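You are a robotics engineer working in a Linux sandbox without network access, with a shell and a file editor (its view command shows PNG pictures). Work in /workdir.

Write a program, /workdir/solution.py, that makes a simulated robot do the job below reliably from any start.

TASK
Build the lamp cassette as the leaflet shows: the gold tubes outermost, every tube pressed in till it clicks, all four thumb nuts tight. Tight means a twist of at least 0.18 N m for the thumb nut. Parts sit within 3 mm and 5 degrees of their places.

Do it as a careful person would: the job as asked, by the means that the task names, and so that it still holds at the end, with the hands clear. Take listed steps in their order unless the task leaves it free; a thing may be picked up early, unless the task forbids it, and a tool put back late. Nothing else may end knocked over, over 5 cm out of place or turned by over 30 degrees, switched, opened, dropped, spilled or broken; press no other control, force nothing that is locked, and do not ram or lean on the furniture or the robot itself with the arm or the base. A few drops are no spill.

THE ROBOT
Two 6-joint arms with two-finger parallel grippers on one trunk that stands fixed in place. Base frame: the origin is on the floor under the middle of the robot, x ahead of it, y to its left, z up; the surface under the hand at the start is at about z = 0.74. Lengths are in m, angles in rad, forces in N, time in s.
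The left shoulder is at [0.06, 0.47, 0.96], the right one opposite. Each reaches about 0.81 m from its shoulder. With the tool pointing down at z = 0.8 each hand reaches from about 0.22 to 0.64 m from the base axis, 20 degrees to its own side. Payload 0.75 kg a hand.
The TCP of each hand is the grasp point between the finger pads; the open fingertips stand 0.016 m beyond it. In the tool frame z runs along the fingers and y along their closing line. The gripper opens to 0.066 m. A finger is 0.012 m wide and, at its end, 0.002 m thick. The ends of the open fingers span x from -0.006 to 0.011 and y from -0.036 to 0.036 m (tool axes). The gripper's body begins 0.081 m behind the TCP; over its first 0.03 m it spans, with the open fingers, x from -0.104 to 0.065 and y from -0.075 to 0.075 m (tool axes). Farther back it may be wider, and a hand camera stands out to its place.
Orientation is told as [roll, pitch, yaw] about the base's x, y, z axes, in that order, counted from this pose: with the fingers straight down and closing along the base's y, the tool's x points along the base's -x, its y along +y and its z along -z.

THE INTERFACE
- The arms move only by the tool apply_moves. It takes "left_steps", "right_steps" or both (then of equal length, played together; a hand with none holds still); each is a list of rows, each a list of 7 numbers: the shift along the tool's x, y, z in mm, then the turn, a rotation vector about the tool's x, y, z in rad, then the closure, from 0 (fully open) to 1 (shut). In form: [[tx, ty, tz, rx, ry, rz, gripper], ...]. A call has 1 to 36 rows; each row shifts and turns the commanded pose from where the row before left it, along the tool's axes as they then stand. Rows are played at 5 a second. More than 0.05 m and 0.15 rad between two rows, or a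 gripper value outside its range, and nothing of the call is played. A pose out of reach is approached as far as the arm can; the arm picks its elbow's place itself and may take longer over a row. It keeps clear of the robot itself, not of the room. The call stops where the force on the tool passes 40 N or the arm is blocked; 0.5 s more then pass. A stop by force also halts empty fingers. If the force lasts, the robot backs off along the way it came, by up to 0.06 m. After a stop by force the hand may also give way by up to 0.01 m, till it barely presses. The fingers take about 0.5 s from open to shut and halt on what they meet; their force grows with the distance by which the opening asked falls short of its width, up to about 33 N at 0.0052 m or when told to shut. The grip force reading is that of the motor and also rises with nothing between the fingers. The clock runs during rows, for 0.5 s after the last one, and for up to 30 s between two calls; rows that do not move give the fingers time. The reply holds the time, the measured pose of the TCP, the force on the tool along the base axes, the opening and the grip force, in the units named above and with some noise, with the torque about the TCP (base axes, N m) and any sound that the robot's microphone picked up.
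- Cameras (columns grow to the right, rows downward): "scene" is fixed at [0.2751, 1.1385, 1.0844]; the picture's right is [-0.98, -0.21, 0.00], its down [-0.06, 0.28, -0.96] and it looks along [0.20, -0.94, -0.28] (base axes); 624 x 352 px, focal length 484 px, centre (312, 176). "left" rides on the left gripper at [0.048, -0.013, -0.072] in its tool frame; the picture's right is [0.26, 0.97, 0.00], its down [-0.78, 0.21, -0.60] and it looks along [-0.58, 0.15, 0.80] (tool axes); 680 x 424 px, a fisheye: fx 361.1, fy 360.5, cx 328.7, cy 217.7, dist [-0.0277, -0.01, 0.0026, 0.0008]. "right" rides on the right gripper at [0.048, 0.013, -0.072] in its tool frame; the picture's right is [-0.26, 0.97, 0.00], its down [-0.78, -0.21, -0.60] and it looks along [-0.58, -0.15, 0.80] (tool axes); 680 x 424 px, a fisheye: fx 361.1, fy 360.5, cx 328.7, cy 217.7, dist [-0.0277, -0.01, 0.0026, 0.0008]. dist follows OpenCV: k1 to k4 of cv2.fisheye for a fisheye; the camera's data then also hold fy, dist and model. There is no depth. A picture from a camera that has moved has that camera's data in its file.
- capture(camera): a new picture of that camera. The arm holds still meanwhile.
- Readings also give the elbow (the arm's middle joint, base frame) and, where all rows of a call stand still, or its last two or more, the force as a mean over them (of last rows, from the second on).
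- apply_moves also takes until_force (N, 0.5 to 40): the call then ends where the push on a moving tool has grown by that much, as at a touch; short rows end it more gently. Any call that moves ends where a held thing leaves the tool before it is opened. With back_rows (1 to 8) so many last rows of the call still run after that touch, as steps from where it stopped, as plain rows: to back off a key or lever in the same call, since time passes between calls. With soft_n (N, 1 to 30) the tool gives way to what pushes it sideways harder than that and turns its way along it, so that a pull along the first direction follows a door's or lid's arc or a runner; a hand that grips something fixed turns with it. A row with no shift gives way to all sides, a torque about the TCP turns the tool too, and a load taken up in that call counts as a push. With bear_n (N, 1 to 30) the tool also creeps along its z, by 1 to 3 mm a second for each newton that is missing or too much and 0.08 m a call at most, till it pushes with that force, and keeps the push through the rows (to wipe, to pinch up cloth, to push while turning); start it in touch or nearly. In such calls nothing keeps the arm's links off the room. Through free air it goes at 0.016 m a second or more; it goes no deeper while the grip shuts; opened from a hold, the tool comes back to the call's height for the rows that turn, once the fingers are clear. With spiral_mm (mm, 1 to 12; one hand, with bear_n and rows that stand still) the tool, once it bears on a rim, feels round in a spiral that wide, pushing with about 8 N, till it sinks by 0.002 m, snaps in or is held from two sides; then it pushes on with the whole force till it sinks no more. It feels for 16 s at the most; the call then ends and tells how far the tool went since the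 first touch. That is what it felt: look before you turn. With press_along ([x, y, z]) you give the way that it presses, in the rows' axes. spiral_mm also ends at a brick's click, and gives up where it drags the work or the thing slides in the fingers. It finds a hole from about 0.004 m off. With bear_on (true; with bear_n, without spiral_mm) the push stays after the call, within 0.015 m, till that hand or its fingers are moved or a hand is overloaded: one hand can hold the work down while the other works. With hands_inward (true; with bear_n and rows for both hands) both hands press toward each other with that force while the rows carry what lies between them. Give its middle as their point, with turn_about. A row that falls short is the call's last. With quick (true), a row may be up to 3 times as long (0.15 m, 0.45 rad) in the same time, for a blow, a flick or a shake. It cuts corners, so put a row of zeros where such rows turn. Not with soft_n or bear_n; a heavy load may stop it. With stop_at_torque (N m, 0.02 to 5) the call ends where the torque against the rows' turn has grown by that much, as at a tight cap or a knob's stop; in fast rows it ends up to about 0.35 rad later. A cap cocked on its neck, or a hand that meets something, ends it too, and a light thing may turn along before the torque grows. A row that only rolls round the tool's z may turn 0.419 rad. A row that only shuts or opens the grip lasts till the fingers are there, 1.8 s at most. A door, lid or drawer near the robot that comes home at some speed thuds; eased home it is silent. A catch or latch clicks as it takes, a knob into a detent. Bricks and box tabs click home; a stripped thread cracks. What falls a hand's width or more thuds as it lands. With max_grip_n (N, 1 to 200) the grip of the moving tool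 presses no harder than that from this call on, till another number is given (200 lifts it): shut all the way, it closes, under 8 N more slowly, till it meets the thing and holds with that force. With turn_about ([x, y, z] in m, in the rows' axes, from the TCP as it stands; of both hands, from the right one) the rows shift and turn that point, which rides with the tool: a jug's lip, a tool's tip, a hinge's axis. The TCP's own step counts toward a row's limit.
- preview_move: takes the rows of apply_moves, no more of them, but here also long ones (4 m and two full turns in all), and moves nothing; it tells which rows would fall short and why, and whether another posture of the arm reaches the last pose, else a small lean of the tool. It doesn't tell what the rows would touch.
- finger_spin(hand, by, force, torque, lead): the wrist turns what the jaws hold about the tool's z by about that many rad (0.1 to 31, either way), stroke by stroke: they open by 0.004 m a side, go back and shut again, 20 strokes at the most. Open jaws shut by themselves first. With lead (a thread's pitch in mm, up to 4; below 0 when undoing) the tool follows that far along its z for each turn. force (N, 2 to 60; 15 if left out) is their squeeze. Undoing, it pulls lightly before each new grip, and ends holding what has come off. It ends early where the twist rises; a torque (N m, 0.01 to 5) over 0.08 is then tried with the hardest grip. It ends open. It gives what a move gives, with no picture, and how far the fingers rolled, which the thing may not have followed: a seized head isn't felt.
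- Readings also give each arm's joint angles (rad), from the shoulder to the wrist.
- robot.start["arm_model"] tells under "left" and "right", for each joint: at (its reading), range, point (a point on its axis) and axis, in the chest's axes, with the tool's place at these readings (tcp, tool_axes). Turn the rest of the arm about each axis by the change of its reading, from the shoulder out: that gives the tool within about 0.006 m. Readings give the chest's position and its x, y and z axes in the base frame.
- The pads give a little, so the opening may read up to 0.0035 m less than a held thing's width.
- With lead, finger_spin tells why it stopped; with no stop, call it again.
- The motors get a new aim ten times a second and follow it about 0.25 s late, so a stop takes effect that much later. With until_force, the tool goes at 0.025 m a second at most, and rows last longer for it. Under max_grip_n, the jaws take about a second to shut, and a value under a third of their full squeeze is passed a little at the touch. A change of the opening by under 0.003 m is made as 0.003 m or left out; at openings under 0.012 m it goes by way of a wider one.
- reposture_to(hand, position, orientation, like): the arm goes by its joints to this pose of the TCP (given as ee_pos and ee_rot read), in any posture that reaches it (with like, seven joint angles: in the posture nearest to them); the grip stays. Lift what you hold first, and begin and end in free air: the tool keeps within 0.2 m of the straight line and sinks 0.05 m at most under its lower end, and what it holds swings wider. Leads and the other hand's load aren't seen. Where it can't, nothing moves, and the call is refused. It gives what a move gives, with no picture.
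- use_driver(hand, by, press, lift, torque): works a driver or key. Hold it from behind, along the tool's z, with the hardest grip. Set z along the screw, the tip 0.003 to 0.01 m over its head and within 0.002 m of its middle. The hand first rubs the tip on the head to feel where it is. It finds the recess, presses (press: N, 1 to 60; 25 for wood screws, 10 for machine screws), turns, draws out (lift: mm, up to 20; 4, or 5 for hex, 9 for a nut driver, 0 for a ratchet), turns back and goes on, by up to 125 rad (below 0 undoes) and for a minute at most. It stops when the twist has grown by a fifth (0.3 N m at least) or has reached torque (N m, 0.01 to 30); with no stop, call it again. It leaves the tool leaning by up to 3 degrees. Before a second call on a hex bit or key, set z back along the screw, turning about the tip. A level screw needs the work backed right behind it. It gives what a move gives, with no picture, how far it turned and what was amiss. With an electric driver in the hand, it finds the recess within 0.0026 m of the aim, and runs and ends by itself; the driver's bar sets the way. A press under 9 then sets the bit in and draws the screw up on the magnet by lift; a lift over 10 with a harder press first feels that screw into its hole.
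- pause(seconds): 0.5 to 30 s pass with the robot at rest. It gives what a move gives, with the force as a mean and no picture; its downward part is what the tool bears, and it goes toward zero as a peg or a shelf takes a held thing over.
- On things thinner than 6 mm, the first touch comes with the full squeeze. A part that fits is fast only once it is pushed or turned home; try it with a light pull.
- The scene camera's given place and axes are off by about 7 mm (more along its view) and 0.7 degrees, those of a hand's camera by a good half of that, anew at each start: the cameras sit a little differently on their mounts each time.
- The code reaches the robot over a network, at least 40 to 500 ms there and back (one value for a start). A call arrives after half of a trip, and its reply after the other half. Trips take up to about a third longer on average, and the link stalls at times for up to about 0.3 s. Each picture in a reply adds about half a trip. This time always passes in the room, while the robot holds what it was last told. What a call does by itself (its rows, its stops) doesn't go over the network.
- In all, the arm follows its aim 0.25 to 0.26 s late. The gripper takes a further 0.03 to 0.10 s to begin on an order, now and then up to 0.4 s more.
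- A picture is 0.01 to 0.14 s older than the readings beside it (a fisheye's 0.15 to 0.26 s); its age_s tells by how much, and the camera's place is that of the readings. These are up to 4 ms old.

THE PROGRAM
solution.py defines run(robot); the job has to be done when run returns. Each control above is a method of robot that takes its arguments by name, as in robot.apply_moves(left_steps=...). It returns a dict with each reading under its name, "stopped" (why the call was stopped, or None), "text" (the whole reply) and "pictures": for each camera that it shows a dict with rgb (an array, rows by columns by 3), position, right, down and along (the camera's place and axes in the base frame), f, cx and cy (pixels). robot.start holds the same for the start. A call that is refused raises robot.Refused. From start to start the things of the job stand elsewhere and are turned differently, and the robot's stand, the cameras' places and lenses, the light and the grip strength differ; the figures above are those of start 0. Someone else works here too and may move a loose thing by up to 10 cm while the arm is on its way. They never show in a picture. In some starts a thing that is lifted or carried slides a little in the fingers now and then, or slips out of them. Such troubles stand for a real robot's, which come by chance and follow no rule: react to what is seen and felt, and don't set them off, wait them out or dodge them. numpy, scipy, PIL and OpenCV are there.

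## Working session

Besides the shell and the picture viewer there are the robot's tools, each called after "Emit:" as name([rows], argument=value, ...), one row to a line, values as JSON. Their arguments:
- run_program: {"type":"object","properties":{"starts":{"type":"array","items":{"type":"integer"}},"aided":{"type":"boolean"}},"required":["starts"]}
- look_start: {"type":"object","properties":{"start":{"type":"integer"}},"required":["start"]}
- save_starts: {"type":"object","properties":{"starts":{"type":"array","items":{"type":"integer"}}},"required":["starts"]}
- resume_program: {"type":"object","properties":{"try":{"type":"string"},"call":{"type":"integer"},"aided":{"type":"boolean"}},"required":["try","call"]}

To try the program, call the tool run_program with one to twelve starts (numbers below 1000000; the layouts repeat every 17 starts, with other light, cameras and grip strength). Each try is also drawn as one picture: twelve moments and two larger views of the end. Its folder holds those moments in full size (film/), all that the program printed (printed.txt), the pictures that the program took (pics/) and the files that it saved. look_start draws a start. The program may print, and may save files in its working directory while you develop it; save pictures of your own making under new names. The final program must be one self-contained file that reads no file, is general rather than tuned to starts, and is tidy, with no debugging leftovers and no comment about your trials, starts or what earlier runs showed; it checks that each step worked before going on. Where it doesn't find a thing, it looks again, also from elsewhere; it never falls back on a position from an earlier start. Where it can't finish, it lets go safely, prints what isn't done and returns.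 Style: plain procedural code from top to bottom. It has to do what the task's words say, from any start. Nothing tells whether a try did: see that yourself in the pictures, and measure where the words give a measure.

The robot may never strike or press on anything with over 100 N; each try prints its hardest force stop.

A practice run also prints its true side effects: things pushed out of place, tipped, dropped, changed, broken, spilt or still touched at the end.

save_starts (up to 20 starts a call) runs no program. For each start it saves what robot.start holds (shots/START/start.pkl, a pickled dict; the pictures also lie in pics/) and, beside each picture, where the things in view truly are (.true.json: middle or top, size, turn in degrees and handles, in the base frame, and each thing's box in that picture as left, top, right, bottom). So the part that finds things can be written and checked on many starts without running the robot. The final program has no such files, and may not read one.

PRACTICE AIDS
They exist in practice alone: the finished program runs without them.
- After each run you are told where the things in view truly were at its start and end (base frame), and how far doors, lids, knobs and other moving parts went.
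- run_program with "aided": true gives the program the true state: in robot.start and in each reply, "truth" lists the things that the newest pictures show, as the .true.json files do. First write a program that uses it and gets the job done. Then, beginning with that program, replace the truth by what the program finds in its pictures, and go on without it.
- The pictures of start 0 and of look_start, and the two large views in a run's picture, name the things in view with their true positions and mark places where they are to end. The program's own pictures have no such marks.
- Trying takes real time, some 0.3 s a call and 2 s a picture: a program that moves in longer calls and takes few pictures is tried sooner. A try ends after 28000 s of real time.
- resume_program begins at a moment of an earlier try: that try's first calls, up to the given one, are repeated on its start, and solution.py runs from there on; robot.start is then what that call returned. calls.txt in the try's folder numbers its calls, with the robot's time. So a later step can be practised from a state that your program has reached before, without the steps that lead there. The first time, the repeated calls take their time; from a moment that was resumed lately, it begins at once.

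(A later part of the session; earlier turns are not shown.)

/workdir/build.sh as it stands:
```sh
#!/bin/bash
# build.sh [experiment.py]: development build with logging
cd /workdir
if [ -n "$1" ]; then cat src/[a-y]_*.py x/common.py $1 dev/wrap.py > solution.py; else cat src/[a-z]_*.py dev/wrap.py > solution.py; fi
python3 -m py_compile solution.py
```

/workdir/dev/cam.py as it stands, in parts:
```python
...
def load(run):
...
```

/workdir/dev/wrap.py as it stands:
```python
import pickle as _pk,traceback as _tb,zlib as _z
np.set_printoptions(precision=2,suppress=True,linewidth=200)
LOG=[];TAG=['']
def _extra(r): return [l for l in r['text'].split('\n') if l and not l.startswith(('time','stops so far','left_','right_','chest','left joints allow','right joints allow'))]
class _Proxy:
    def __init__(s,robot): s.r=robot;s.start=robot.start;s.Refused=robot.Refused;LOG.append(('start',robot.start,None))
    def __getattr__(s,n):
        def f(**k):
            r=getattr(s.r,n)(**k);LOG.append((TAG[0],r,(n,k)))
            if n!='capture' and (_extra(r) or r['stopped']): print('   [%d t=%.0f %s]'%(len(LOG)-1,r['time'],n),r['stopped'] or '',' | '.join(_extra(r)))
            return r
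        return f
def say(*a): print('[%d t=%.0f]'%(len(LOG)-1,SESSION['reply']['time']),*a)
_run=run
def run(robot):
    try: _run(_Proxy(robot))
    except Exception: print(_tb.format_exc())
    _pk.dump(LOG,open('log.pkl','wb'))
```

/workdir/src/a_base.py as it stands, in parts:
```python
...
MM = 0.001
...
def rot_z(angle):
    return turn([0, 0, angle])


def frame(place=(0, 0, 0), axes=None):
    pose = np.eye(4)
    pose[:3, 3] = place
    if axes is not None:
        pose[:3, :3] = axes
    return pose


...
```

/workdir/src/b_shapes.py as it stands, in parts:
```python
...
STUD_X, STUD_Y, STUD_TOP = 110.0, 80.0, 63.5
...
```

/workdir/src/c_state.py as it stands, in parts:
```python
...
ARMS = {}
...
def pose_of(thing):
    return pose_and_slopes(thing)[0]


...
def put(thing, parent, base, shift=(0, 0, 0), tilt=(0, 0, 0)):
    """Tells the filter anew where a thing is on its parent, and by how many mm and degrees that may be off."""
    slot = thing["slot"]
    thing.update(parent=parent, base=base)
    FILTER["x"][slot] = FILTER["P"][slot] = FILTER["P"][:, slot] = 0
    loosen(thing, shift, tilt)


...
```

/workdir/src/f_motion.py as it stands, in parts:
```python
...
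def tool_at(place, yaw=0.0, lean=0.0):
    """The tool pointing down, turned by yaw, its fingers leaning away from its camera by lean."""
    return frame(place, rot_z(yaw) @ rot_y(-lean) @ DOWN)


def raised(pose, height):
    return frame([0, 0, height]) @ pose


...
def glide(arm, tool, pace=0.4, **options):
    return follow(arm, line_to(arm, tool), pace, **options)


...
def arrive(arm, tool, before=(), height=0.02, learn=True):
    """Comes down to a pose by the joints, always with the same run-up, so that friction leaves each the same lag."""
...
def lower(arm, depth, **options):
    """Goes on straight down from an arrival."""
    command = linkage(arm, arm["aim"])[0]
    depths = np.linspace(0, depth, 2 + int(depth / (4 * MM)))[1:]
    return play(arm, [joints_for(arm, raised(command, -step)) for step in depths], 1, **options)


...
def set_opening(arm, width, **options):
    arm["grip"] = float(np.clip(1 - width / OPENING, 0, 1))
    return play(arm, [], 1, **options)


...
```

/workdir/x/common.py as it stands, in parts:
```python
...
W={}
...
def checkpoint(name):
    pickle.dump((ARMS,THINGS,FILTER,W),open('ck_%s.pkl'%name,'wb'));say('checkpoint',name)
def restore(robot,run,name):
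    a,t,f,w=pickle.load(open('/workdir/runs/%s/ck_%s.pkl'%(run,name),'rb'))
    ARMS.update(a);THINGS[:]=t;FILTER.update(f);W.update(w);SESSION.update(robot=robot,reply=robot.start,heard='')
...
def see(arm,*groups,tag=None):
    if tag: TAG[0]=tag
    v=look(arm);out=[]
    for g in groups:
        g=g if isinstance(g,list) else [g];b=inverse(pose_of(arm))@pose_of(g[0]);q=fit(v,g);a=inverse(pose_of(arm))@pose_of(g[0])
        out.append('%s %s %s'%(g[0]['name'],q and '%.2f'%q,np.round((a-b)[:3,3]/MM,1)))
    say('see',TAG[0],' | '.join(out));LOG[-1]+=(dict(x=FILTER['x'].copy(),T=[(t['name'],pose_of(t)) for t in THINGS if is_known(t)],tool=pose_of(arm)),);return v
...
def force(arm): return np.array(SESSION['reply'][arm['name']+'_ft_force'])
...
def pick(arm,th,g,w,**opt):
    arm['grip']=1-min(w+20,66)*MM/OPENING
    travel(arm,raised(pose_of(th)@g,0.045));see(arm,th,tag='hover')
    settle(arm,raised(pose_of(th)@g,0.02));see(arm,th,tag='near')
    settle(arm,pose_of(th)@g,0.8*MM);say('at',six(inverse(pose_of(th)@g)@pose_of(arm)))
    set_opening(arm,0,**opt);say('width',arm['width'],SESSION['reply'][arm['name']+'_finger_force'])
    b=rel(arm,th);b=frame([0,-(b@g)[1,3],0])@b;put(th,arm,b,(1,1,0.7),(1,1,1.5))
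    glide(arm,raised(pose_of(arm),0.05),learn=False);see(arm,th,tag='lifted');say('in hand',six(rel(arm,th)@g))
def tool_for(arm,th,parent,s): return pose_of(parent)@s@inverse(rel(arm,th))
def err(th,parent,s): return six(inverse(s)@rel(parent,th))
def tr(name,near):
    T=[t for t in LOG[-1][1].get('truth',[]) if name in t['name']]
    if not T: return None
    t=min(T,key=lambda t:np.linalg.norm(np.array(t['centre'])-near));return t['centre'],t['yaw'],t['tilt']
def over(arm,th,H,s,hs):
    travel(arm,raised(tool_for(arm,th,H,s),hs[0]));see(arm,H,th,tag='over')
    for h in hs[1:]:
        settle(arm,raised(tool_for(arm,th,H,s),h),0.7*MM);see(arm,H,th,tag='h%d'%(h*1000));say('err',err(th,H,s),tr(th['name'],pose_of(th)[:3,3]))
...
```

View /workdir/v/map.png

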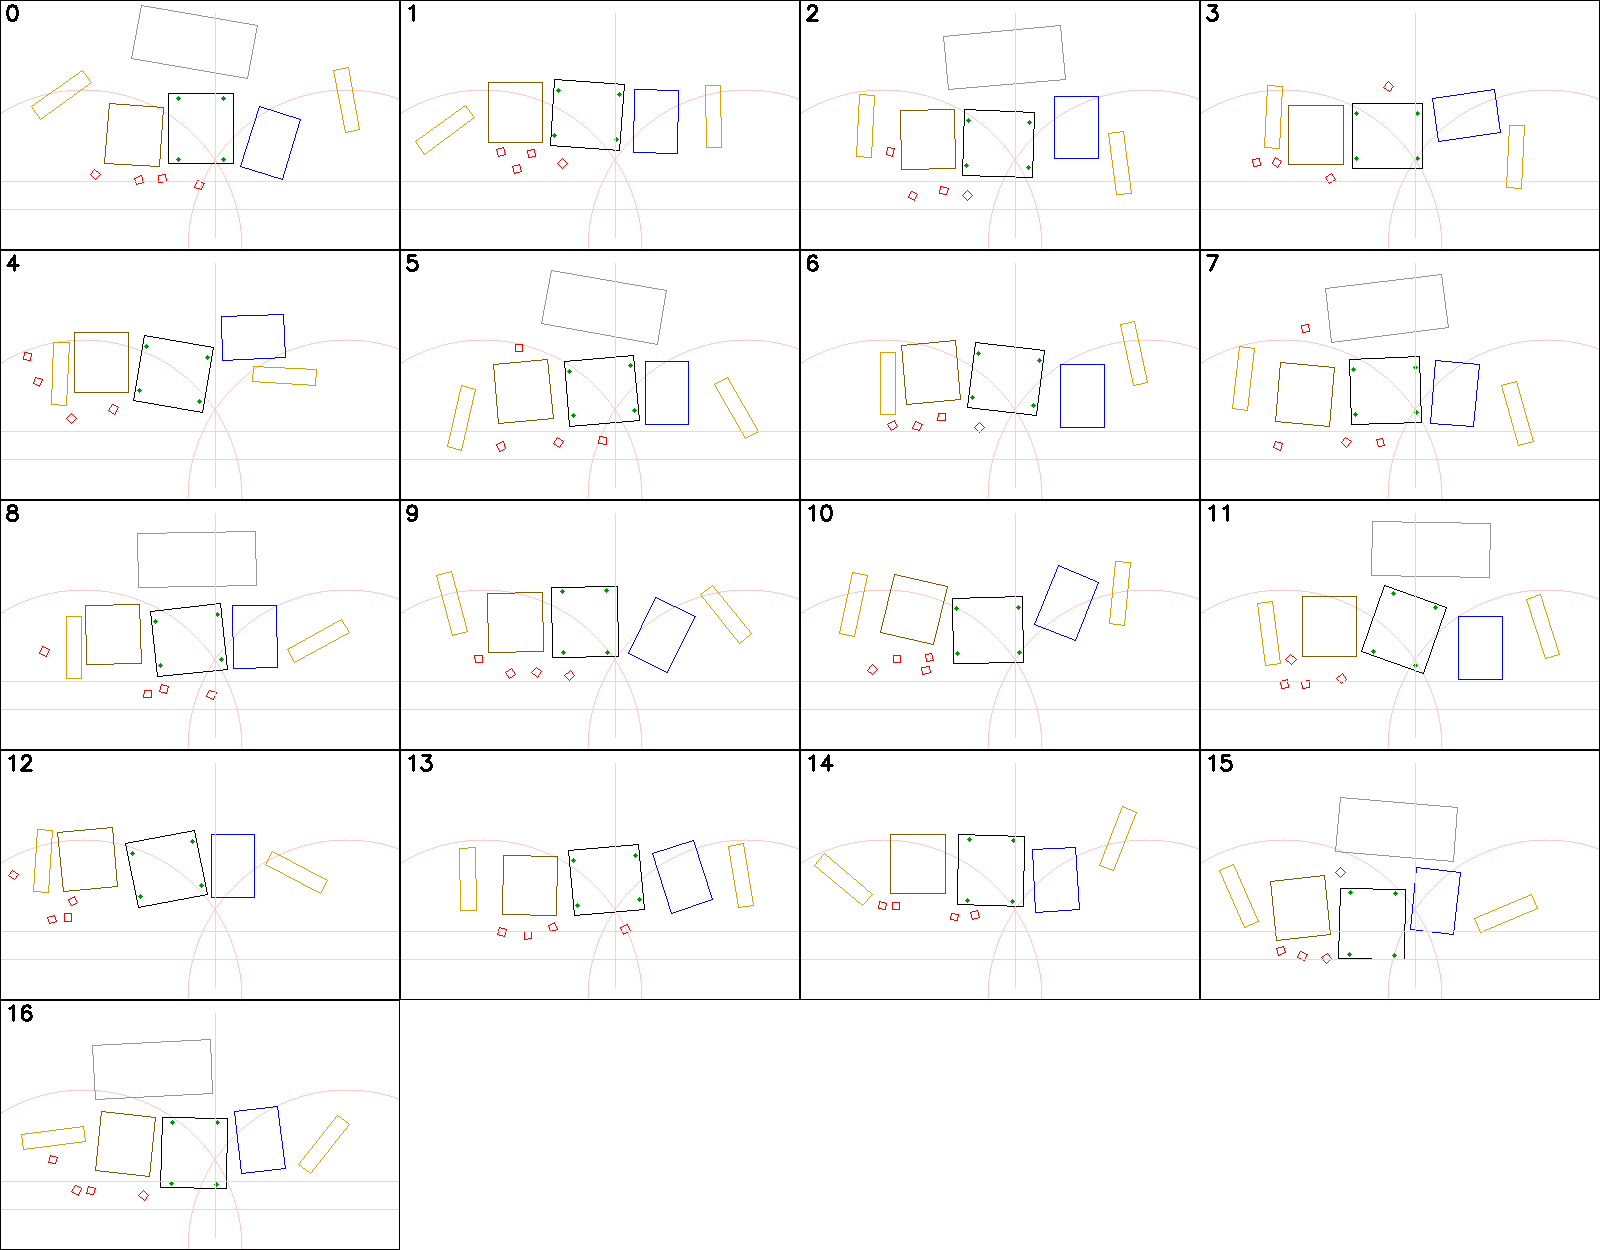

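View /workdir/start0/pics/000_scene.png

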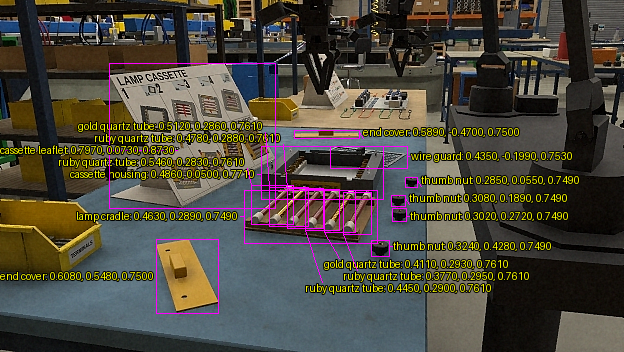

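```bash
cd /workdir && cat x/cover3.py x/cover4.py x/nut1.py x/tube1.py x/guard1.py dev/core.py dev/ex.py dev/ov.py dev/sheet.py dev/map.py; ls runs | tail -40
```

```text
def run(robot):
    start_up(robot);L=ARMS['left'];R=ARMS['right'];H=W['housing']
    q=L['q'].copy();T=raised(linkage(L,q)[0],0.03)
    r=note(robot.reposture_to(hand='left',position=T[:3,3].tolist(),orientation=Rotation.from_matrix(T[:3,:3]@DOWN).as_euler('xyz').tolist()));print(T[:3,3],r['left_ee_pos']);L['aim']=joints_for(L,T)
    lower(L,0.008);print(SESSION['reply']['left_ee_pos'])
    C=W['covers'][0]
    g,w,s=choose(L,C,[((8,0,19.5),y,16 if y%180 else 52,0 if y%180 else 3) for y in (0,90,180,270)],H,[cover_seat(1)])
    pick(L,C,g,w);over(L,C,H,s,(0.05,));W['s']=s
    for k in range(3):
        arrive(L,raised(tool_for(L,C,H,s),0.024));say('arr',err(C,H,s));see(L,H,C,tag='gate');say('err',err(C,H,s))
    checkpoint('cover')
    for dx in (-2,-1.3,-0.6,0,0.7):
        for dy in (-0.7,0,0.6,1.3,2):
            T=frame(pose_of(H)[:3,:3]@[dx*MM,dy*MM,0])@tool_for(L,C,H,s)
            arrive(L,raised(T,0.0135),learn=False,height=0.025);e=err(C,H,s);print(dx,dy,e,force(L),'PASS' if e[2]<16 else '')
            glide(L,raised(pose_of(L),0.012))
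    see(L,H,C,tag='gate')
def run(robot):
    restore(robot,'027_start16','cover');L=ARMS['left'];H=W['housing'];C=W['covers'][0];s=W['s']
    for dx,dy in ((0,0),(-1.75,2),(-3.5,0),(-1.75,-2),(1,1.5),(-3,-1.5)):
        T=frame(pose_of(H)[:3,:3]@[dx*MM,dy*MM,0])@tool_for(L,C,H,s)
        arrive(L,raised(T,0.020),learn=False);say(dx,dy,err(C,H,s),force(L))
        note(robot.apply_moves(left_steps=[[0,0,0,0,0,0,1]]*2,bear_n=4,spiral_mm=4,press_along=list(-pose_of(L)[2,:3])));L['aim']=L['q']
        say('   ->',err(C,H,s),force(L))
        glide(L,raised(pose_of(L),0.03-err(C,H,s)[2]*MM));see(L,C,tag='up');print(tr('housing',[0,0,0]))
def run(robot):
    start_up(robot);L=ARMS['left'];R=ARMS['right'];H=W['housing']
    C=W['covers'][0]
    g,w,s=choose(L,C,[((8,0,19.5),y,16 if y%180 else 52,0 if y%180 else 3) for y in (0,90,180,270)],H,[cover_seat(1)])
    pick(L,C,g,w);over(L,C,H,s,(0.05,));W['s']=s
    for k in range(3):
        h=gate(L,C,H,s,0.0215,(H,C),np.array([[HOLE_X,80,0],[HOLE_X,-80,0]])*MM)
        lower(L,h-0.012);e=err(C,H,s);say('err',e,force(L))
        if e[2]<15.5: break
    lower(L,e[2]*MM+0.002);see(L,H,C,tag='low');say('err',err(C,H,s),force(L),tr('cover',pose_of(C)[:3,3]))
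    checkpoint('coverdown')
    set_opening(L,0.036);put(C,H,s,(1,1,0.5),(0.5,0.5,0.5));glide(L,raised(pose_of(L),0.05));see(L,H,C,tag='end');say('err',err(C,H,s),tr('cover',pose_of(C)[:3,3]))
    N=min(W['nuts'],key=lambda t:pose_of(t)[1,3]);N['base'][:3,:3]=np.eye(3)
    g=tool_at([0,0,20*MM]);pick(L,N,g,25.4)
    s=frame(np.array([STUD_X,STUD_Y,STUD_TOP])*MM,rot_z(0.6));W.update(N=N,s=s)
    over(L,N,H,s,(0.04,));h=gate(L,N,H,s,0.004,(H,C,N),np.zeros((1,3)));checkpoint('nut')
    lower(L,h+0.003);see(L,H,C,N,tag='low');say('err',err(N,H,s),force(L),tr('nut',pose_of(N)[:3,3]),L['q'])
    checkpoint('nutdown')
    for k in range(5):
        if L['q'][5]>2.2: break
        roll(L,0.8,stop_at_torque=0.3);lower(L,0.001);see(L,H,C,N,tag='spin');say('err',err(N,H,s),L['q'][5],L['width'],force(L),tq(L),tr('nut',pose_of(N)[:3,3]))
    checkpoint('rolled')
def run(robot):
    start_up(robot);L=ARMS['left'];H=W['housing'];C=W['cradle']
    tube=min((t for t in W['tubes'] if t['name']=='ruby'),key=lambda t:pose_of(t)[0,3])
    g=lambda y:tool_at([0,0,7*MM],y)
    k=min((0,np.pi),key=lambda y:abs(joints_for(L,pose_of(tube)@g(y))[5]))
    L['grip']=1-0.030/OPENING
    travel(L,raised(pose_of(tube)@g(k),0.04));see(L,L['fingers'],[C]+W['tubes'],tube,tag='hover')
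    settle(L,raised(pose_of(tube)@g(k),0.012));see(L,[C]+W['tubes'],tube,tag='near')
    settle(L,pose_of(tube)@g(k));see(L,C,tube,tag='at');say('tube in tool',six(inverse(pose_of(L))@pose_of(tube)))
    set_opening(L,0);say('width',L['width'],SESSION['reply']['left_finger_force'],force(L))
    hold(L,tube);see(L,C,tube,tag='shut');say('tube in tool',six(tube['base']),six(inverse(pose_of(L))@pose_of(tube)))
    glide(L,raised(pose_of(L),0.04));loosen(tube,(0.3,0.3,0.5),(0,2,1));see(L,C,tube,tag='lifted');say('tube in tool',six(inverse(pose_of(L))@pose_of(tube)),truth('ruby'))
    slots=[frame(np.array([0,-0.5*PITCH,TUBE_IN_CLIPS])*MM,rot_z(y)) for y in (0,np.pi)]
    tool=lambda s:pose_of(H)@s@inverse(inverse(pose_of(L))@pose_of(tube))
    s=min(slots,key=lambda s:abs(joints_for(L,tool(s))[5]))
    travel(L,raised(tool(s),0.045));see(L,H,tube,tag='over')
    for h in (0.025,0.015):
        settle(L,raised(tool(s),h));see(L,H,tube,tag='h%d'%(h*1000));say('err',six(inverse(pose_of(H)@s)@pose_of(tube)))
    W.update(tube=tube,s=s);checkpoint('above')
    for h in (0.010,0.006,0.002,-0.002,-0.006):
        glide(L,raised(tool(s),h),learn=h>0.008);loosen(tube,(0.1,0.1,0.3),(0,0.5,0.3));see(L,H,tube,tag='h%d'%(h*1000));say('err',six(inverse(pose_of(H)@s)@pose_of(tube)),force(L),truth('ruby',LOG[-1][1])[:1])
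    checkpoint('down');a0=L['aim']
    for F in (5,10,15,20,25):
        ok=play(L,[a0+bearing_aim(L,[0,0,-F])],2,0.3);loosen(tube,(0.1,0.1,0.5),(0,0.5,0.3));see(L,H,tube,tag='F%d'%F);say('err',six(inverse(pose_of(H)@s)@pose_of(tube)),force(L),six(inverse(pose_of(L))@pose_of(tube))[:3])
        if not ok: break
    play(L,[a0],1);set_opening(L,0.03);put(tube,H,s,(1,1,2),(0,1,1));glide(L,raised(pose_of(L),0.05));see(L,H,tube,tag='end');say(six(inverse(pose_of(H)@s)@pose_of(tube)))
def run(robot):
    start_up(robot,True);L=ARMS['left'];R=ARMS['right'];H=W['housing'];park(L)
    guard_job(R);park(R)
    C=W['covers'][0]
    g,w,s=choose(L,C,[((8,0,19.5),y,16 if y%180 else 52,0 if y%180 else 3) for y in (0,90,180,270)],H,[cover_seat(1)])
    pick(L,C,g,w);over(L,C,H,s,(0.05,0.03,0.022));W['s']=s;checkpoint('cover')
    for h in (0.018,0.014,0.010):
        glide(L,raised(tool_for(L,C,H,s),h),learn=False);loosen(C,(0.1,0.1,0.1),(0.5,0.5,0.2));see(L,H,C,tag='h%d'%(h*1000));say('err',err(C,H,s),force(L),tr('cover',pose_of(C)[:3,3]))
import glob,pickle,sys,os,time
for _f in sorted(glob.glob('/workdir/src/[a-y]_*.py')): exec(compile(open(_f).read(),_f,'exec'))
np.set_printoptions(precision=2,suppress=True,linewidth=200)
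def reset(start):
    ARMS.clear();THINGS.clear();FILTER.update(x=np.zeros(0),P=np.zeros((0,0)))
    for h in HANDS: set_up_arm(start,h)
def pics(run):
    L=pickle.load(open(f'/workdir/runs/{run}/log.pkl','rb'));out=[];last=L[0][1]
    for e in L[1:]:
        r=e[1]
        if 'left_ee_pos' in r: last=r
        for c,p in r.get('pictures',{}).items(): out.append(dict(tag=e[0],cam=c,pic=p,r=last,truth=r.get('truth')))
    return L[0][1],out
def viewof(e):
    a=ARMS[e['cam']];a['width']=e['r'][e['cam']+'_grip_width'];return make_view(a,e['pic'])
def canvas(view,sc=1.5):
    im=(255*(view['rgb'][:,:,::-1]/255.)**0.7).astype(np.uint8)
    return cv2.resize(im,None,fx=sc,fy=sc,interpolation=cv2.INTER_CUBIC)
def dots(im,view,uv,good=None):
    sc=im.shape[1]/view['size'][0]
    for i,p in enumerate(uv): cv2.circle(im,(int((p[0]+.5)*sc*16-8),int((p[1]+.5)*sc*16-8)),13,(0,255,0) if good is None or good[i]>0.4 else (255,0,255),-1,cv2.LINE_AA,4)
    return im
def sheet(ims,cols,out,rot=True):
    ims=[i[::-1,::-1] if rot else i for i in ims]
    while len(ims)%cols: ims.append(ims[0]*0)
    cv2.imwrite(out,np.vstack([np.hstack(ims[i:i+cols]) for i in range(0,len(ims),cols)]))
def cal(a):
    x=FILTER['x'];return 'off %s sag %s stand %s seat %s %s lens %s'%(x[a['offset']]/DEG,x[a['sag']]/DEG,x[a['stand']]/MM,x[a['seat'][:3]]/MM,x[a['seat'][3:]]/DEG,x[a['lens']]*[1,1,1,1,100])
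import sys,pickle,cv2,os
run=sys.argv[1];os.makedirs(f'd/{run}',exist_ok=True)
L=pickle.load(open(f'runs/{run}/log.pkl','rb'));i=0
for e in L[1:]:
    for c,p in e[1].get('pictures',{}).items():
        cv2.imwrite(f'd/{run}/{i:03d}_{e[0]}.png',p['rgb'][:,:,::-1]);i+=1
print(sorted(os.listdir(f'd/{run}')))
# ov.py run out tags... : overlay the logged estimates on logged pictures
exec(open('/workdir/dev/core.py').read())
run,out=sys.argv[1:3];idx=[int(a) for a in sys.argv[3:]]
G=pickle.load(open(f'runs/{run}/log.pkl','rb'));ims=[]
ck=sorted(glob.glob(f'runs/{run}/ck_*.pkl'))[0];a,t,f,w=pickle.load(open(ck,'rb'));ARMS.update(a);FILTER.update(f)
for i in idx:
    e=G[i];cam=e[2][1]['camera'];arm=ARMS[cam];last=[x[1] for x in G[:i] if 'left_ee_pos' in x[1]][-1];arm['width']=last[cam+'_grip_width']
    v=make_view(arm,e[1]['pictures'][cam]);FILTER['x']=e[3]['x'].copy();THINGS[:]=t
    for th,(n,p) in zip(THINGS,e[3]['T']): th.update(parent=None,base=p);FILTER['x'][th['slot']]=0
    im=canvas(v,1.6)
    for th in THINGS:
        try: px,nr,st,sl=expected_edges(v,[th],5)
        except Exception: continue
        if len(px): pl,sc=edge_candidates(v,px,nr,st,4);dots(im,v,px,agreement(pl,sc,np.zeros(len(px)),1.0).max(1))
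    ims.append(im)
sheet(ims,min(len(ims),2),out)
import sys,cv2,numpy as np
# sheet.py out cols scale rot files...
out,cols,sc,rot=sys.argv[1],int(sys.argv[2]),float(sys.argv[3]),int(sys.argv[4])
ims=[]
for f in sys.argv[5:]:
    im=cv2.imread(f)
    if rot: im=im[::-1,::-1].copy()
    im=cv2.resize(im,None,fx=sc,fy=sc,interpolation=cv2.INTER_CUBIC if sc>1 else cv2.INTER_AREA)
    cv2.putText(im,f.split('/')[-1][:-4],(4,14),0,0.45,(0,255,0),1)
    ims.append(im)
H=max(i.shape[0] for i in ims);W=max(i.shape[1] for i in ims)
ims=[cv2.copyMakeBorder(i,0,H-i.shape[0],0,W-i.shape[1],0) for i in ims]
while len(ims)%cols: ims.append(ims[0]*0)
cv2.imwrite(out,np.vstack([np.hstack(ims[i:i+cols]) for i in range(0,len(ims),cols)]))
import json,numpy as np,cv2,glob,sys
def things(s):
    T={}
    for c in ('scene','left','right'):
        for t in json.load(open(f'/workdir/shots/{s}/pics/000_{c}.true.json'))['things']: T[(t['name'],tuple(t['centre']))]=t
    return list(T.values())
if __name__=='__main__':
  ims=[]
  for s in range(17):
    im=np.full((250,400,3),255,np.uint8);sc=280
    P=lambda x,y:(int(215-y*sc),int(265-x*sc))
    for sy in (0.47,-0.47): cv2.circle(im,P(0.06,sy),int(0.57*sc),(200,200,255),1)
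    for t in things(s):
        c=np.array(t['centre']);a=np.radians(t['yaw']);R=np.array([[np.cos(a),-np.sin(a)],[np.sin(a),np.cos(a)]]);h=np.array(t['size'][:2])/2
        if 'tube' in t['name']: continue
        col={'cassette housing':(0,0,0),'wire guard':(255,0,0),'end cover':(0,160,220),'thumb nut':(0,0,255),'lamp cradle':(0,90,130)}.get(t['name'],(150,150,150))
        cv2.polylines(im,[np.array([P(*(c[:2]+R@(h*k))) for k in ((1,1),(1,-1),(-1,-1),(-1,1))])],True,col,1)
        if 'housing' in t['name']:
            for k in ((1,1),(1,-1),(-1,-1),(-1,1)): cv2.circle(im,P(*(c[:2]+R@(np.array([0.11,0.08])*k))),2,(0,150,0),-1)
    cv2.putText(im,str(s),(5,20),0,0.7,(0,0,0),2);cv2.line(im,P(0.2,0.8),P(0.2,-0.7),(220,220,220));cv2.line(im,P(0.3,0.8),P(0.3,-0.7),(220,220,220));cv2.line(im,P(0.1,0),P(0.9,0),(220,220,220))
    cv2.rectangle(im,(0,0),(399,249),(0,0,0));ims.append(im)
  ims+= [ims[0]*0+255]*3
  cv2.imwrite('v/map.png',np.vstack([np.hstack(ims[i:i+4]) for i in range(0,20,4)]))
002_start1
003_start0
004_start15
005_start3
006_start4
007_start15
007_start3
008_start15
009_start0
009_start1
009_start10
009_start11
009_start12
009_start13
009_start14
009_start3
009_start4
009_start5
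009_start7
009_start9
010_start16
011_start16
012_start16
013_start16
014_start16
015_start16
016_start16
017_start16
018_start16
019_start16
020_start16
021_start16
022_start16
023_start16
024_start16
025_start16
026_start16
027_start16
028_start16
```

```bash
cd /workdir && ls runs/018_start16 runs/027_start16 && cat runs/018_start16/printed.txt | cut -c1-330 | tail -40; tail -12 runs/018_start16/calls.txt | cut -c1-200
```

```text
runs/018_start16:
calls.txt
ck_cover.pkl
ck_coverdown.pkl
ck_nut.pkl
ck_nutdown.pkl
film
film.png
log.pkl
pics
printed.txt
solution.py

runs/027_start16:
calls.txt
ck_cover.pkl
film
film.png
log.pkl
pics
printed.txt
solution.py
[33 t=54] err [ 1.59 -2.1  18.03 -0.28 -0.13  0.36] [ 14.2 -10.8  10.5] ([0.5, 0.069, 0.813], -1.0, 1)
[35 t=56] see low housing 0.96 [-0.4  0.3 -0.1] | cover 0.59 [-0. -0. -0.]
[35 t=56] err [ 4.17 -4.44 17.45 -1.25 -0.78  0.52] [12.6 -9.1 19.9] ([0.503, 0.067, 0.813], 0.0, 1)
[35 t=56] checkpoint coverdown
[38 t=61] see end housing 0.81 [-0.3  0.2 -0.5] | cover 0.29 [ 0.3 -2.4  0.6]
[38 t=61] err [-2.02  0.22 -0.27  0.15  0.07  0.14] ([0.461, 0.062, 0.787], 19.0, 30)
[40 t=66] see hover nut 0.97 [-1.5 -1.1 -1.2]
[43 t=71] see near nut 0.94 [0.7 0.2 0.6]
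[45 t=75] at [-0.07 -0.36 -0.2  -0.04 -0.16 -0.16]
[46 t=76] width 0.0248 32.7
[48 t=78] see lifted nut 0.92 [-0.6 -0.1  0.7]
[48 t=78] in hand [-1.19 -0.13  0.21  0.16  1.29  0.06]
[50 t=84] see over housing 0.50 [-0.6 -0.7  0.2] | nut 0.63 [0. 0. 0.]
[55 t=92] see h15 housing 0.55 [0.  0.3 0.2] | nut 0.65 [-0.  -0.   0.1]
[55 t=92] err [-0.98 -0.45 14.02  0.07  0.42 -0.01] ([0.51, 0.152, 0.825], 12.0, 1)
[57 t=94] see gate housing 0.61 [0.1 0.1 0.3] | cover 0.10 [ 0.1 -0.1 -0. ] | nut 0.67 [ 0. -0.  0.]
[57 t=94] err [ 0.06 -0.58  6.89  0.06  0.23  0.16] miss 1.69
[59 t=97] see gate housing 0.61 [-0.  -0.3 -0.1] | cover 0.09 [ 0. -0. -0.] | nut 0.68 [0. 0. 0.]
[59 t=97] err [ 0.85  0.36  4.69  0.06  0.17 -0.1 ] miss 1.20
[61 t=99] see gate housing 0.57 [-0.   0.1  0.1] | cover 0.10 [ 0.2 -0.1 -0.1] | nut 0.73 [ 0.  0. -0.]
[61 t=99] err [-1.12 -0.52  1.11 -0.06  0.3   0.09] miss 1.38
[63 t=102] see gate housing 0.59 [-0.3  0.2 -0. ] | cover 0.09 [ 0. -0. -0.] | nut 0.68 [0. 0. 0.]
[63 t=102] err [-0.36  0.4   3.49 -0.15  0.41  0.25] miss 0.64
[65 t=104] see gate housing 0.60 [ 0.  -0.1  0.1] | cover 0.09 [-0.1  0.1  0.1] | nut 0.71 [0. 0. 0.]
[65 t=104] err [ 1.49  0.1   3.44  0.24 -0.16  0.31] miss 1.47
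[65 t=104] checkpoint nut
[67 t=106] see low housing 0.63 [ 0.3 -0.1  0. ] | cover 0.08 [-0.1  0.1  0. ] | nut 0.75 [ 0.  0. -0.]
[67 t=106] err [ 0.98  0.4   0.33  0.25 -0.27  0.32] [ 5.1 -2.9  5.9] ([0.511, 0.151, 0.811], 12.0, 2)
[69 t=107] see low housing 0.60 [-0.1 -0.  -0.1] | cover 0.09 [-0.  0. -0.] | nut 0.75 [0. 0. 0.]
[69 t=107] err [ 0.65  0.5  -0.28  0.25 -0.2   0.36] [-5.7  3.3 10.1] ([0.511, 0.151, 0.811], 12.0, 2)
[69 t=107] checkpoint nutdown
   [70 t=137 finger_spin] the arm has no room for the strokes fingers rolled: 2.705 | strokes: 5 | stopped: the arm has no room for the strokes
[71 t=137] see spin housing 0.61 [-4.7 -0.3 -1.3] | cover 0.05 [0.2 0.5 0.1] | nut 0.50 [-0.6 -1.3  8.2]
[71 t=137] err [-0.2   1.17 -8.08 -0.17 -0.81 -0.  ] tool [ 0.38  1.22 10.54] [-0.6   0.81  1.12 -0.03  1.15  3.06] 0.0251 [-5.6  4.4 -0.5] ([0.51, 0.152, 0.802], -147.0, 0)
   [72 t=162 finger_spin] the arm has no room for the strokes fingers rolled: 0.052 | strokes: 3 | stopped: the arm has no room for the strokes
[73 t=162] see spin housing 0.58 [-0.3  0.2  0.1] | cover 0.04 [ 0.   0.1 -0.2] | nut 0.52 [-0.6 -0.9  8.3]
[73 t=162] err [-0.18  1.07 -8.13  0.24 -0.66 -0.  ] tool [-0.9   0.72  7.57] [-0.61  0.81  1.14 -0.01  1.13  3.06] 0.0251 [-7.   6.5  0.3] ([0.51, 0.152, 0.802], -147.0, 0)
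   [74 t=194 finger_spin] the arm has no room for the strokes fingers rolled: 0.052 | strokes: 3 | stopped: the arm has no room for the strokes
[75 t=194] see spin housing 0.62 [-1.8  0.   1.5] | cover 0.03 [-0.  -0.   0.5] | nut 0.70 [ 0.4 -1.   6.1]
[75 t=194] err [-0.09  1.05 -6.02  0.13 -0.22  0.  ] tool [-0.95  0.1   9.04] [-0.62  0.81  1.15 -0.01  1.12  2.31] 0.0254 [11.5 -8.8  0.7] ([0.51, 0.152, 0.802], -152.0, 0)
64 104.0 s apply_moves
65 104.2 s capture
66 105.7 s apply_moves
67 105.8 s capture
68 107.3 s apply_moves
69 107.5 s capture
70 136.9 s finger_spin
71 137.1 s capture
72 161.8 s finger_spin
73 162.0 s capture
74 194.1 s finger_spin
75 194.3 s capture
```

```bash
cd /workdir && cat runs/027_start16/printed.txt | cut -c1-260 | head -40; python3 -c "
import pickle
s=pickle.load(open('shots/16/start.pkl','rb'));print(s['text'][:3000]);print(s.keys());print(s['arm_model']['left'])"
```

```text
[5 t=8] see  housing 0.90 [ -0.  -16.9   1.5] | cradle 0.88 [-1.   3.4  0. ] | cover None [0. 0. 0.] | nut 0.88 [-2.9  4.9 -0.5] | nut 0.78 [-2.8  1.8 -0.7] | nut 0.80 [-0.3  3.3 -0. ] | nut 0.89 [1.6 0.9 0.2]
[8 t=12] see  housing 0.90 [ 0.7 -2.8 -0.8] | cradle 0.92 [ 0.3 -0.  -1.3] | cover None [0. 0. 0.] | nut 0.85 [ 0.7 -0.5  0.1] | nut None [0. 0. 0.] | nut 0.82 [ 0.4 -0.7  0.3] | nut 0.86 [ 0.4  0.4 -0.1]
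[11 t=16] see  housing 0.89 [-0.5 -3.8 -2.6] | cradle 0.93 [1.2 1.8 0.2] | cover 0.90 [-1.   0.3  0.1] | nut 0.85 [-0.2  0.7 -0. ] | nut 0.86 [ 0.1 -0.4  0.1] | nut 0.80 [-0.5 -0.1 -0.1] | nut 0.86 [0.1 0.1 0.2]
[11 t=16] off [-0.91 -0.34  0.06  1.84  1.39 -1.71] sag [ 0.21  0.01 -0.  ] stand [ 0.45 -0.73  0.13] seat [0.36 2.   6.81] [-0.5   0.35  0.13] lens [ 4.99  0.81 -2.   -1.52 -1.13]
[0.27 0.44 1.05] [0.2716, 0.4375, 1.0425]
[0.2731, 0.4371, 1.0412]
[13 t=19] choose cover cost 2.7 yaw 90 lean -15
[17 t=25] see hover cover 0.94 [ 0.7  3.4 -4.3]
[21 t=29] see near cover 0.99 [ 0.1  0.  -0.3]
[23 t=32] at [ 0.32  0.08 -0.47 -0.19 -0.19  0.03]
[24 t=33] width 0.0173 33.1
[27 t=36] see lifted cover 0.99 [ 1.  -0.8  0.2]
[27 t=36] in hand [ 1.13 -0.89 -0.34 -0.27 -0.14  0.14]
[31 t=43] see over housing 0.87 [-2.1  1.6  0.2] | cover 0.99 [ 0.3 -0.   0.1]
[33 t=45] arr [-0.25  0.7  22.25  0.08  0.26 -0.09]
[35 t=46] see gate housing 0.80 [ 0.1  0.5 -0.1] | cover 0.99 [ 0.2 -0.   0.1]
[35 t=46] err [ 0.54  0.93 21.24  0.02  0.3  -0.1 ]
[37 t=49] arr [-0.3  -0.04 23.78  0.07  0.01 -0.14]
[39 t=50] see gate housing 0.79 [-0.3 -0.   0. ] | cover 0.97 [ 0.1 -0.   0. ]
[39 t=50] err [-0.28  0.67 21.51 -0.11  0.42 -0.08]
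[41 t=53] arr [-0.58  0.09 23.39 -0.13 -0.04 -0.03]
[43 t=54] see gate housing 0.80 [-0.1  0.2 -0.2] | cover 0.98 [ 0.1 -0.   0. ]
[43 t=54] err [-0.55  0.83 21.   -0.16  0.42 -0.08]
[43 t=54] checkpoint cover
-2 -0.7 [-1.6  -0.8  13.62  0.   -0.24 -0.09] [ 3.7 -4.   3.9] PASS
-2 0 [-1.68 -0.52 14.14 -0.05 -0.02  0.02] [ 4.7 -3.3  3.4] PASS
-2 0.6 [-1.73 -0.22 14.03 -0.28  0.04  0.05] [ 4.4 -4.7  3.6] PASS
-2 1.3 [-1.66 -0.07 15.21 -0.22 -0.17 -0.17] [ 3.  -3.6  2.6] PASS
-2 2 [-1.99  0.2  15.09 -0.52 -0.21 -0.17] [ 4.5 -4.   3.6] PASS
-1.3 -0.7 [ 0.57 -1.5  18.56 -0.52 -0.5   0.06] [ 4.2 -2.   8.2] 
-1.3 0 [-1.91  0.11 12.87  0.25  0.13 -0.07] [ 0.2 -0.9  2.7] PASS
-1.3 0.6 [-1.22  0.12 13.63 -0.22 -0.01 -0.04] [ 4.1 -3.7  3.4] PASS
-1.3 1.3 [-1.88  0.96 13.55 -0.16  0.16 -0.15] [ 2. -2.  3.] PASS
-1.3 2 [ 0.65  0.56 18.97 -0.63 -0.27  0.16] [ 5.3 -2.9  8.9] 
-0.6 -0.7 [ 0.81 -1.56 18.79 -0.27 -0.24 -0.  ] [ 4.5 -3.4  8.7] 
-0.6 0 [ 0.52 -1.31 18.7  -0.28 -0.25  0.28] [-1.3 -1.2  8.8] 
-0.6 0.6 [ 0.79 -0.85 18.47 -0.22 -0.51 -0.16] [ 3.9 -1.9  9.2] 
-0.6 1.3 [ 0.09  0.84 18.12 -0.27 -0.01 -0.02] [ 3.9 -2.4  9.9] 
-0.6 2 [-0.05  1.19 16.9  -0.28 -0.23  0.03] [ 2.  -2.1  7. ] 
0 -0.7 [ 1.28 -1.53 18.37 -0.5  -0.27 -0.22] [ 3.2 -2.5  7.3] 
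time: 0.0
left_ee_pos: [0.3694, 0.3378, 1.0592]
left_ee_rot: [0.005, 0.009, -0.002]
left_ft_force: [0.1, 0.2, 0.0]
left_torque: [-0.01, -0.04, 0.02]
left_grip_width: 0.0659
left_finger_force: 0.1
left_joint angles: [0.405, -0.07, 0.0, 1.655, -0.002, 1.567, 0.401]
left_elbow: [0.0959, 0.4549, 1.263]
right_ee_pos: [0.3528, -0.0163, 0.9609]
right_ee_rot: [-0.016, 0.007, 0.002]
right_ft_force: [-0.1, 1.3, 1.1]
right_torque: [-0.02, 0.04, 0.03]
right_grip_width: 0.0659
right_finger_force: 0.0
right_joint angles: [0.998, 0.728, 0.0, 0.789, -0.002, 1.642, 0.995]
right_elbow: [0.1918, -0.265, 1.1441]
chest position: [0.0001, -0.0002, 0.96]
chest axes: [[1.0, -0.0002, 0.0], [0.0002, 1.0, 0.0], [0.0, 0.0, 1.0]]
dict_keys(['stopped', 'text', 'time', 'left_ee_pos', 'left_ee_rot', 'left_ft_force', 'left_torque', 'left_grip_width', 'left_finger_force', 'left_joint angles', 'left_elbow', 'right_ee_pos', 'right_ee_rot', 'right_ft_force', 'right_torque', 'right_grip_width', 'right_finger_force', 'right_joint angles', 'right_elbow', 'chest position', 'chest axes', 'pictures', 'arm_model'])
{'at': [0.40422, -0.06929, 0.0, 1.65527, -0.00122, 1.56643, 0.40177], 'range': [[-3.05433, 3.05433], [-1.81514, 1.22173], [0.0, 0.0], [0.03491, 3.10669], [-3.05433, 3.05433], [-1.8326, 2.19911], [-3.05433, 3.05433]], 'point': [[0.06, 0.47, -0.048], [0.06, 0.47, 0.0], [0.06, 0.47, 0.0], [0.0955, 0.4548, 0.3034], [0.2794, 0.3761, 0.3004], [0.3713, 0.3368, 0.2989], [0.3703, 0.3374, 0.1941]], 'axis': [[0.0, 0.0, -1.0], [0.3934, 0.9194, 0.0], [0.0, 0.0, 0.0], [0.3934, 0.9194, 0.0], [-0.9193, 0.3933, 0.0151], [0.3934, 0.9194, 0.0012], [0.0095, -0.0053, 0.9999]], 'slides': [False, False, False, False, False, False, False], 'tcp': [0.3695, 0.3379, 0.0991], 'tool_axes': [[-1.0, 0.0017, 0.0087], [0.0018, 1.0, 0.0053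], [-0.0087, 0.0053, -0.9999]]}
```

```bash
cd /workdir && cat > x/nut2.py <<'EOF'
def run(robot):
    restore(robot,'027_start16','cover');L=ARMS['left'];H=W['housing'];C=W['covers'][0];s=W['s']
    for dx,dy in ((-2,0.3),(-2.3,0),(-1.7,0.5),(-2,-0.3)):
        T=frame(pose_of(H)[:3,:3]@[dx*MM,dy*MM,0])@tool_for(L,C,H,s)
        arrive(L,raised(T,0.0135),learn=False,height=0.025);e=err(C,H,s);print(dx,dy,e,force(L))
        if e[2]<15.5: break
    lower(L,e[2]*MM+0.001);say(err(C,H,s),force(L))
    set_opening(L,0.036);put(C,H,s,(0.4,0.4,0.2),(0.1,0.1,0.3));glide(L,raised(pose_of(L),0.05));see(L,H,C,tag='end');say('err',err(C,H,s),tr('cover',pose_of(C)[:3,3]))
    N=min(W['nuts'],key=lambda t:pose_of(t)[1,3]);N['base'][:3,:3]=np.eye(3)
    g=tool_at([0,0,20*MM]);pick(L,N,g,25.4)
    s=frame(np.array([STUD_X,STUD_Y,STUD_TOP])*MM,rot_z(0.0));W.update(N=N,s=s)
    over(L,N,H,s,(0.04,))
    for h in (0.028,0.012,0.006):
        arrive(L,raised(tool_for(L,N,H,s),h));say('arr',err(N,H,s));see(L,H,C,N,tag='gate');say('err',err(N,H,s))
    checkpoint('nut')
    for dx in (-1.4,-0.7,0,0.7,1.4):
        for dy in (-1.4,-0.7,0,0.7,1.4):
            T=frame(pose_of(H)[:3,:3]@[dx*MM,dy*MM,0])@tool_for(L,N,H,s)
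            arrive(L,raised(T,-0.005),learn=False,height=0.02);e=err(N,H,s);print(dx,dy,e[:3],force(L),'PASS' if e[2]<-3.5 else '')
            glide(L,raised(pose_of(L),0.012))
    see(L,H,C,N,tag='gate')
EOF
./build.sh x/nut2.py
```

```text
(no output)
```

Emit:
resume_program(try="027_start16", call=43, aided=true)

```text
start 16: the program ran to its end; ended at 195 s after 118 calls; force stops 0; side effects: cover nut is still touched; picture: runs/029_start16/film.png
truly, at the start (base frame, m): cassette housing middle [0.399, 0.074, 0.771], turned -1.0 degrees; wire guard middle [0.446, -0.159, 0.753], turned -83.0 degrees; end cover middle [0.454, 0.577, 0.75], turned 7.0 degrees; end cover middle [0.43, -0.389, 0.75], turned -128.0 degrees; gold quartz tube middle [0.379, 0.324, 0.761], turned -96.0 degrees; ruby quartz tube middle [0.345, 0.327, 0.761], turned -96.0 degrees; ruby quartz tube middle [0.413, 0.321, 0.761], turned -96.0 degrees; ruby quartz tube middle [0.514, 0.311, 0.761], turned -96.0 degrees; ruby quartz tube middle [0.447, 0.318, 0.761], turned -96.0 degrees; gold quartz tube middle [0.481, 0.314, 0.761], turned -96.0 degrees; thumb nut middle [0.266, 0.442, 0.749], turned -104.0 degrees; thumb nut middle [0.376, 0.578, 0.749], turned -103.0 degrees; thumb nut middle [0.267, 0.494, 0.749], turned 154.0 degrees; thumb nut middle [0.247, 0.254, 0.749], turned 47.0 degrees; lamp cradle middle [0.431, 0.319, 0.749], turned -96.0 degrees; cassette leaflet middle [0.697, 0.222, 0.873], turned -87.0 degrees
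truly, at the end (base frame, m): cassette housing middle [0.399, 0.074, 0.771], turned 0.0 degrees; wire guard middle [0.446, -0.159, 0.753], turned -83.0 degrees; end cover middle [0.497, 0.073, 0.795], turned 0.0 degrees; end cover middle [0.43, -0.389, 0.75], turned -128.0 degrees; gold quartz tube middle [0.379, 0.324, 0.761], turned -96.0 degrees; ruby quartz tube middle [0.345, 0.327, 0.761], turned -96.0 degrees; ruby quartz tube middle [0.413, 0.321, 0.761], turned -96.0 degrees; ruby quartz tube middle [0.514, 0.311, 0.761], turned -96.0 degrees; ruby quartz tube middle [0.447, 0.318, 0.761], turned -96.0 degrees; gold quartz tube middle [0.481, 0.314, 0.761], turned -96.0 degrees; thumb nut middle [0.266, 0.442, 0.749], turned -104.0 degrees; thumb nut middle [0.376, 0.578, 0.749], turned -103.0 degrees; thumb nut middle [0.267, 0.494, 0.749], turned 154.0 degrees; thumb nut middle [0.51, 0.155, 0.818], turned 42.0 degrees; cassette leaflet middle [0.697, 0.222, 0.873], turned -87.0 degrees; lamp cradle middle [0.431, 0.319, 0.749], turned -96.0 degrees
t=61] [-1.06 -0.99  1.   -0.6  -0.16  0.34] [ 4.3 -3.3  5.4]
[9 t=66] see end housing 0.82 [-1.1  0.2 -0.9] | cover 0.99 [ 0.7  0.4 -0.1]
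[9 t=66] err [-0.3  -0.42  0.04 -0.02  0.    0.77] ([0.497, 0.073, 0.795], 0.0, 0)
[13 t=72] see hover nut 0.98 [ 0.1 -2.  -2.1]
[19 t=78] see near nut 0.95 [ 0.1  0.1 -0.2]
[21 t=80] at [-0.47 -0.33  0.09 -0.14  0.1  -0.03]
[22 t=82] width 0.0248 33.0
[25 t=85] see lifted nut 0.87 [ 0.3 -0.1  0.6]
[25 t=85] in hand [ 0.31 -0.07 -0.24  0.09  0.73 -0.02]
[29 t=92] see over housing 0.70 [-1.7 -1.9 -0.6] | nut 0.74 [-0.1 -0.   0.2]
[31 t=94] arr [ 0.04  0.03 27.65 -0.09 -0.02 -0.1 ]
[33 t=95] see gate housing 0.58 [ 0.1 -0.3  0.1] | cover 0.77 [-0.3  0.5 -0.1] | nut 0.73 [-0.1  0.   0.1]
[33 t=95] err [-0.72  0.28 25.68 -0.    0.25  0.03]
[35 t=98] arr [ 0.02  0.1  12.04  0.05  0.09 -0.08]
[37 t=99] see gate housing 0.44 [-0.2 -0.1 -0.2] | cover 0.75 [0.2 0.2 0.1] | nut 0.72 [-0.   0.   0.1]
[37 t=99] err [-0.55  0.43 10.74  0.03  0.25 -0.06]
[39 t=102] arr [ 0.27 -0.29  6.02  0.28 -0.16 -0.01]
[41 t=103] see gate housing 0.42 [ 0.  -0.3 -0.1] | cover 0.74 [-0.1  0.1  0. ] | nut 0.72 [-0. -0.  0.]
[41 t=103] err [-0.07  0.    4.56  0.25  0.   -0.16]
[41 t=103] checkpoint nut
-1.4 -1.4 [-1.08 -1.94 -1.07] [ 4.6 -4.8 13.9] 
-1.4 -0.7 [-0.7  -0.85 -2.24] [ 5.6 -4.7 14.1] 
-1.4 0 [-0.88 -0.07 -3.47] [ 4.4 -3.1  4.6] 
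-1.4 0.7 [-1.45  0.65 -4.47] [ 5.2 -3.   4.8] PASS
-1.4 1.4 [-1.01  1.17 -4.76] [ 3.5 -4.   4.1] PASS
-0.7 -1.4 [-0.2  -1.44 -1.37] [ 2.2 -1.5 11.2] 
-0.7 -0.7 [-1.1  -0.24 -2.83] [-4.7  2.2  8. ] 
-0.7 0 [-0.27  0.15 -3.14] [ 7.5 -6.2 13.8] 
-0.7 0.7 [-0.56  0.78 -5.06] [ 4.2 -3.8  4.8] PASS
-0.7 1.4 [-1.21  1.38 -4.86] [ 1.9 -2.9  5.2] PASS
0 -1.4 [ 0.61 -1.59 -1.68] [ 7.7 -6.3 15.9] 
0 -0.7 [ 0.63 -0.79 -2.25] [ 8.6 -6.  15.5] 
0 0 [ 0.02  0.42 -2.65] [ 0.8 -1.   9.6] 
0 0.7 [-0.01  0.95 -3.17] [-1.7  0.7  5.6] 
0 1.4 [ 0.18  0.61 -2.99] [ 4.2 -4.2 11.1] 
0.7 -1.4 [ 1.   -1.69 -1.95] [ 3.4 -3.6 11.3] 
0.7 -0.7 [ 1.29 -0.69 -2.28] [ 4.9 -3.4 13.1] 
0.7 0 [ 0.59  0.06 -2.63] [ 4.4 -3.5 10. ] 
0.7 0.7 [ 0.85  0.15 -2.87] [ 2.9 -3.2 11.3] 
0.7 1.4 [ 0.72  0.75 -3.24] [ 4.4 -3.   7.6] 
1.4 -1.4 [ 1.09 -1.88 -2.18] [-6.   3.6  8.5] 
1.4 -0.7 [ 1.49 -1.14 -2.37] [ 6.4 -4.2 13.1] 
1.4 0 [ 1.47  0.21 -3.25] [ 5.3 -2.8 11.3] 
1.4 0.7 [ 0.96  0.6  -4.15] [ 3.2 -3.   7. ] PASS
1.4 1.4 [ 2.02  0.93 -3.28] [ 5.3 -3.4 11. ] 
[118 t=194] see gate housing 0.40 [0.1 0.2 0. ] | cover 0.73 [ 0.1 -0.  -0.3] | nut 0.34 [-0.  0. -0.]
```

```bash
cd /workdir && python3 dev/ov.py 029_start16 v/o.png 29 33 41 118
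```

```text
(no output)
```

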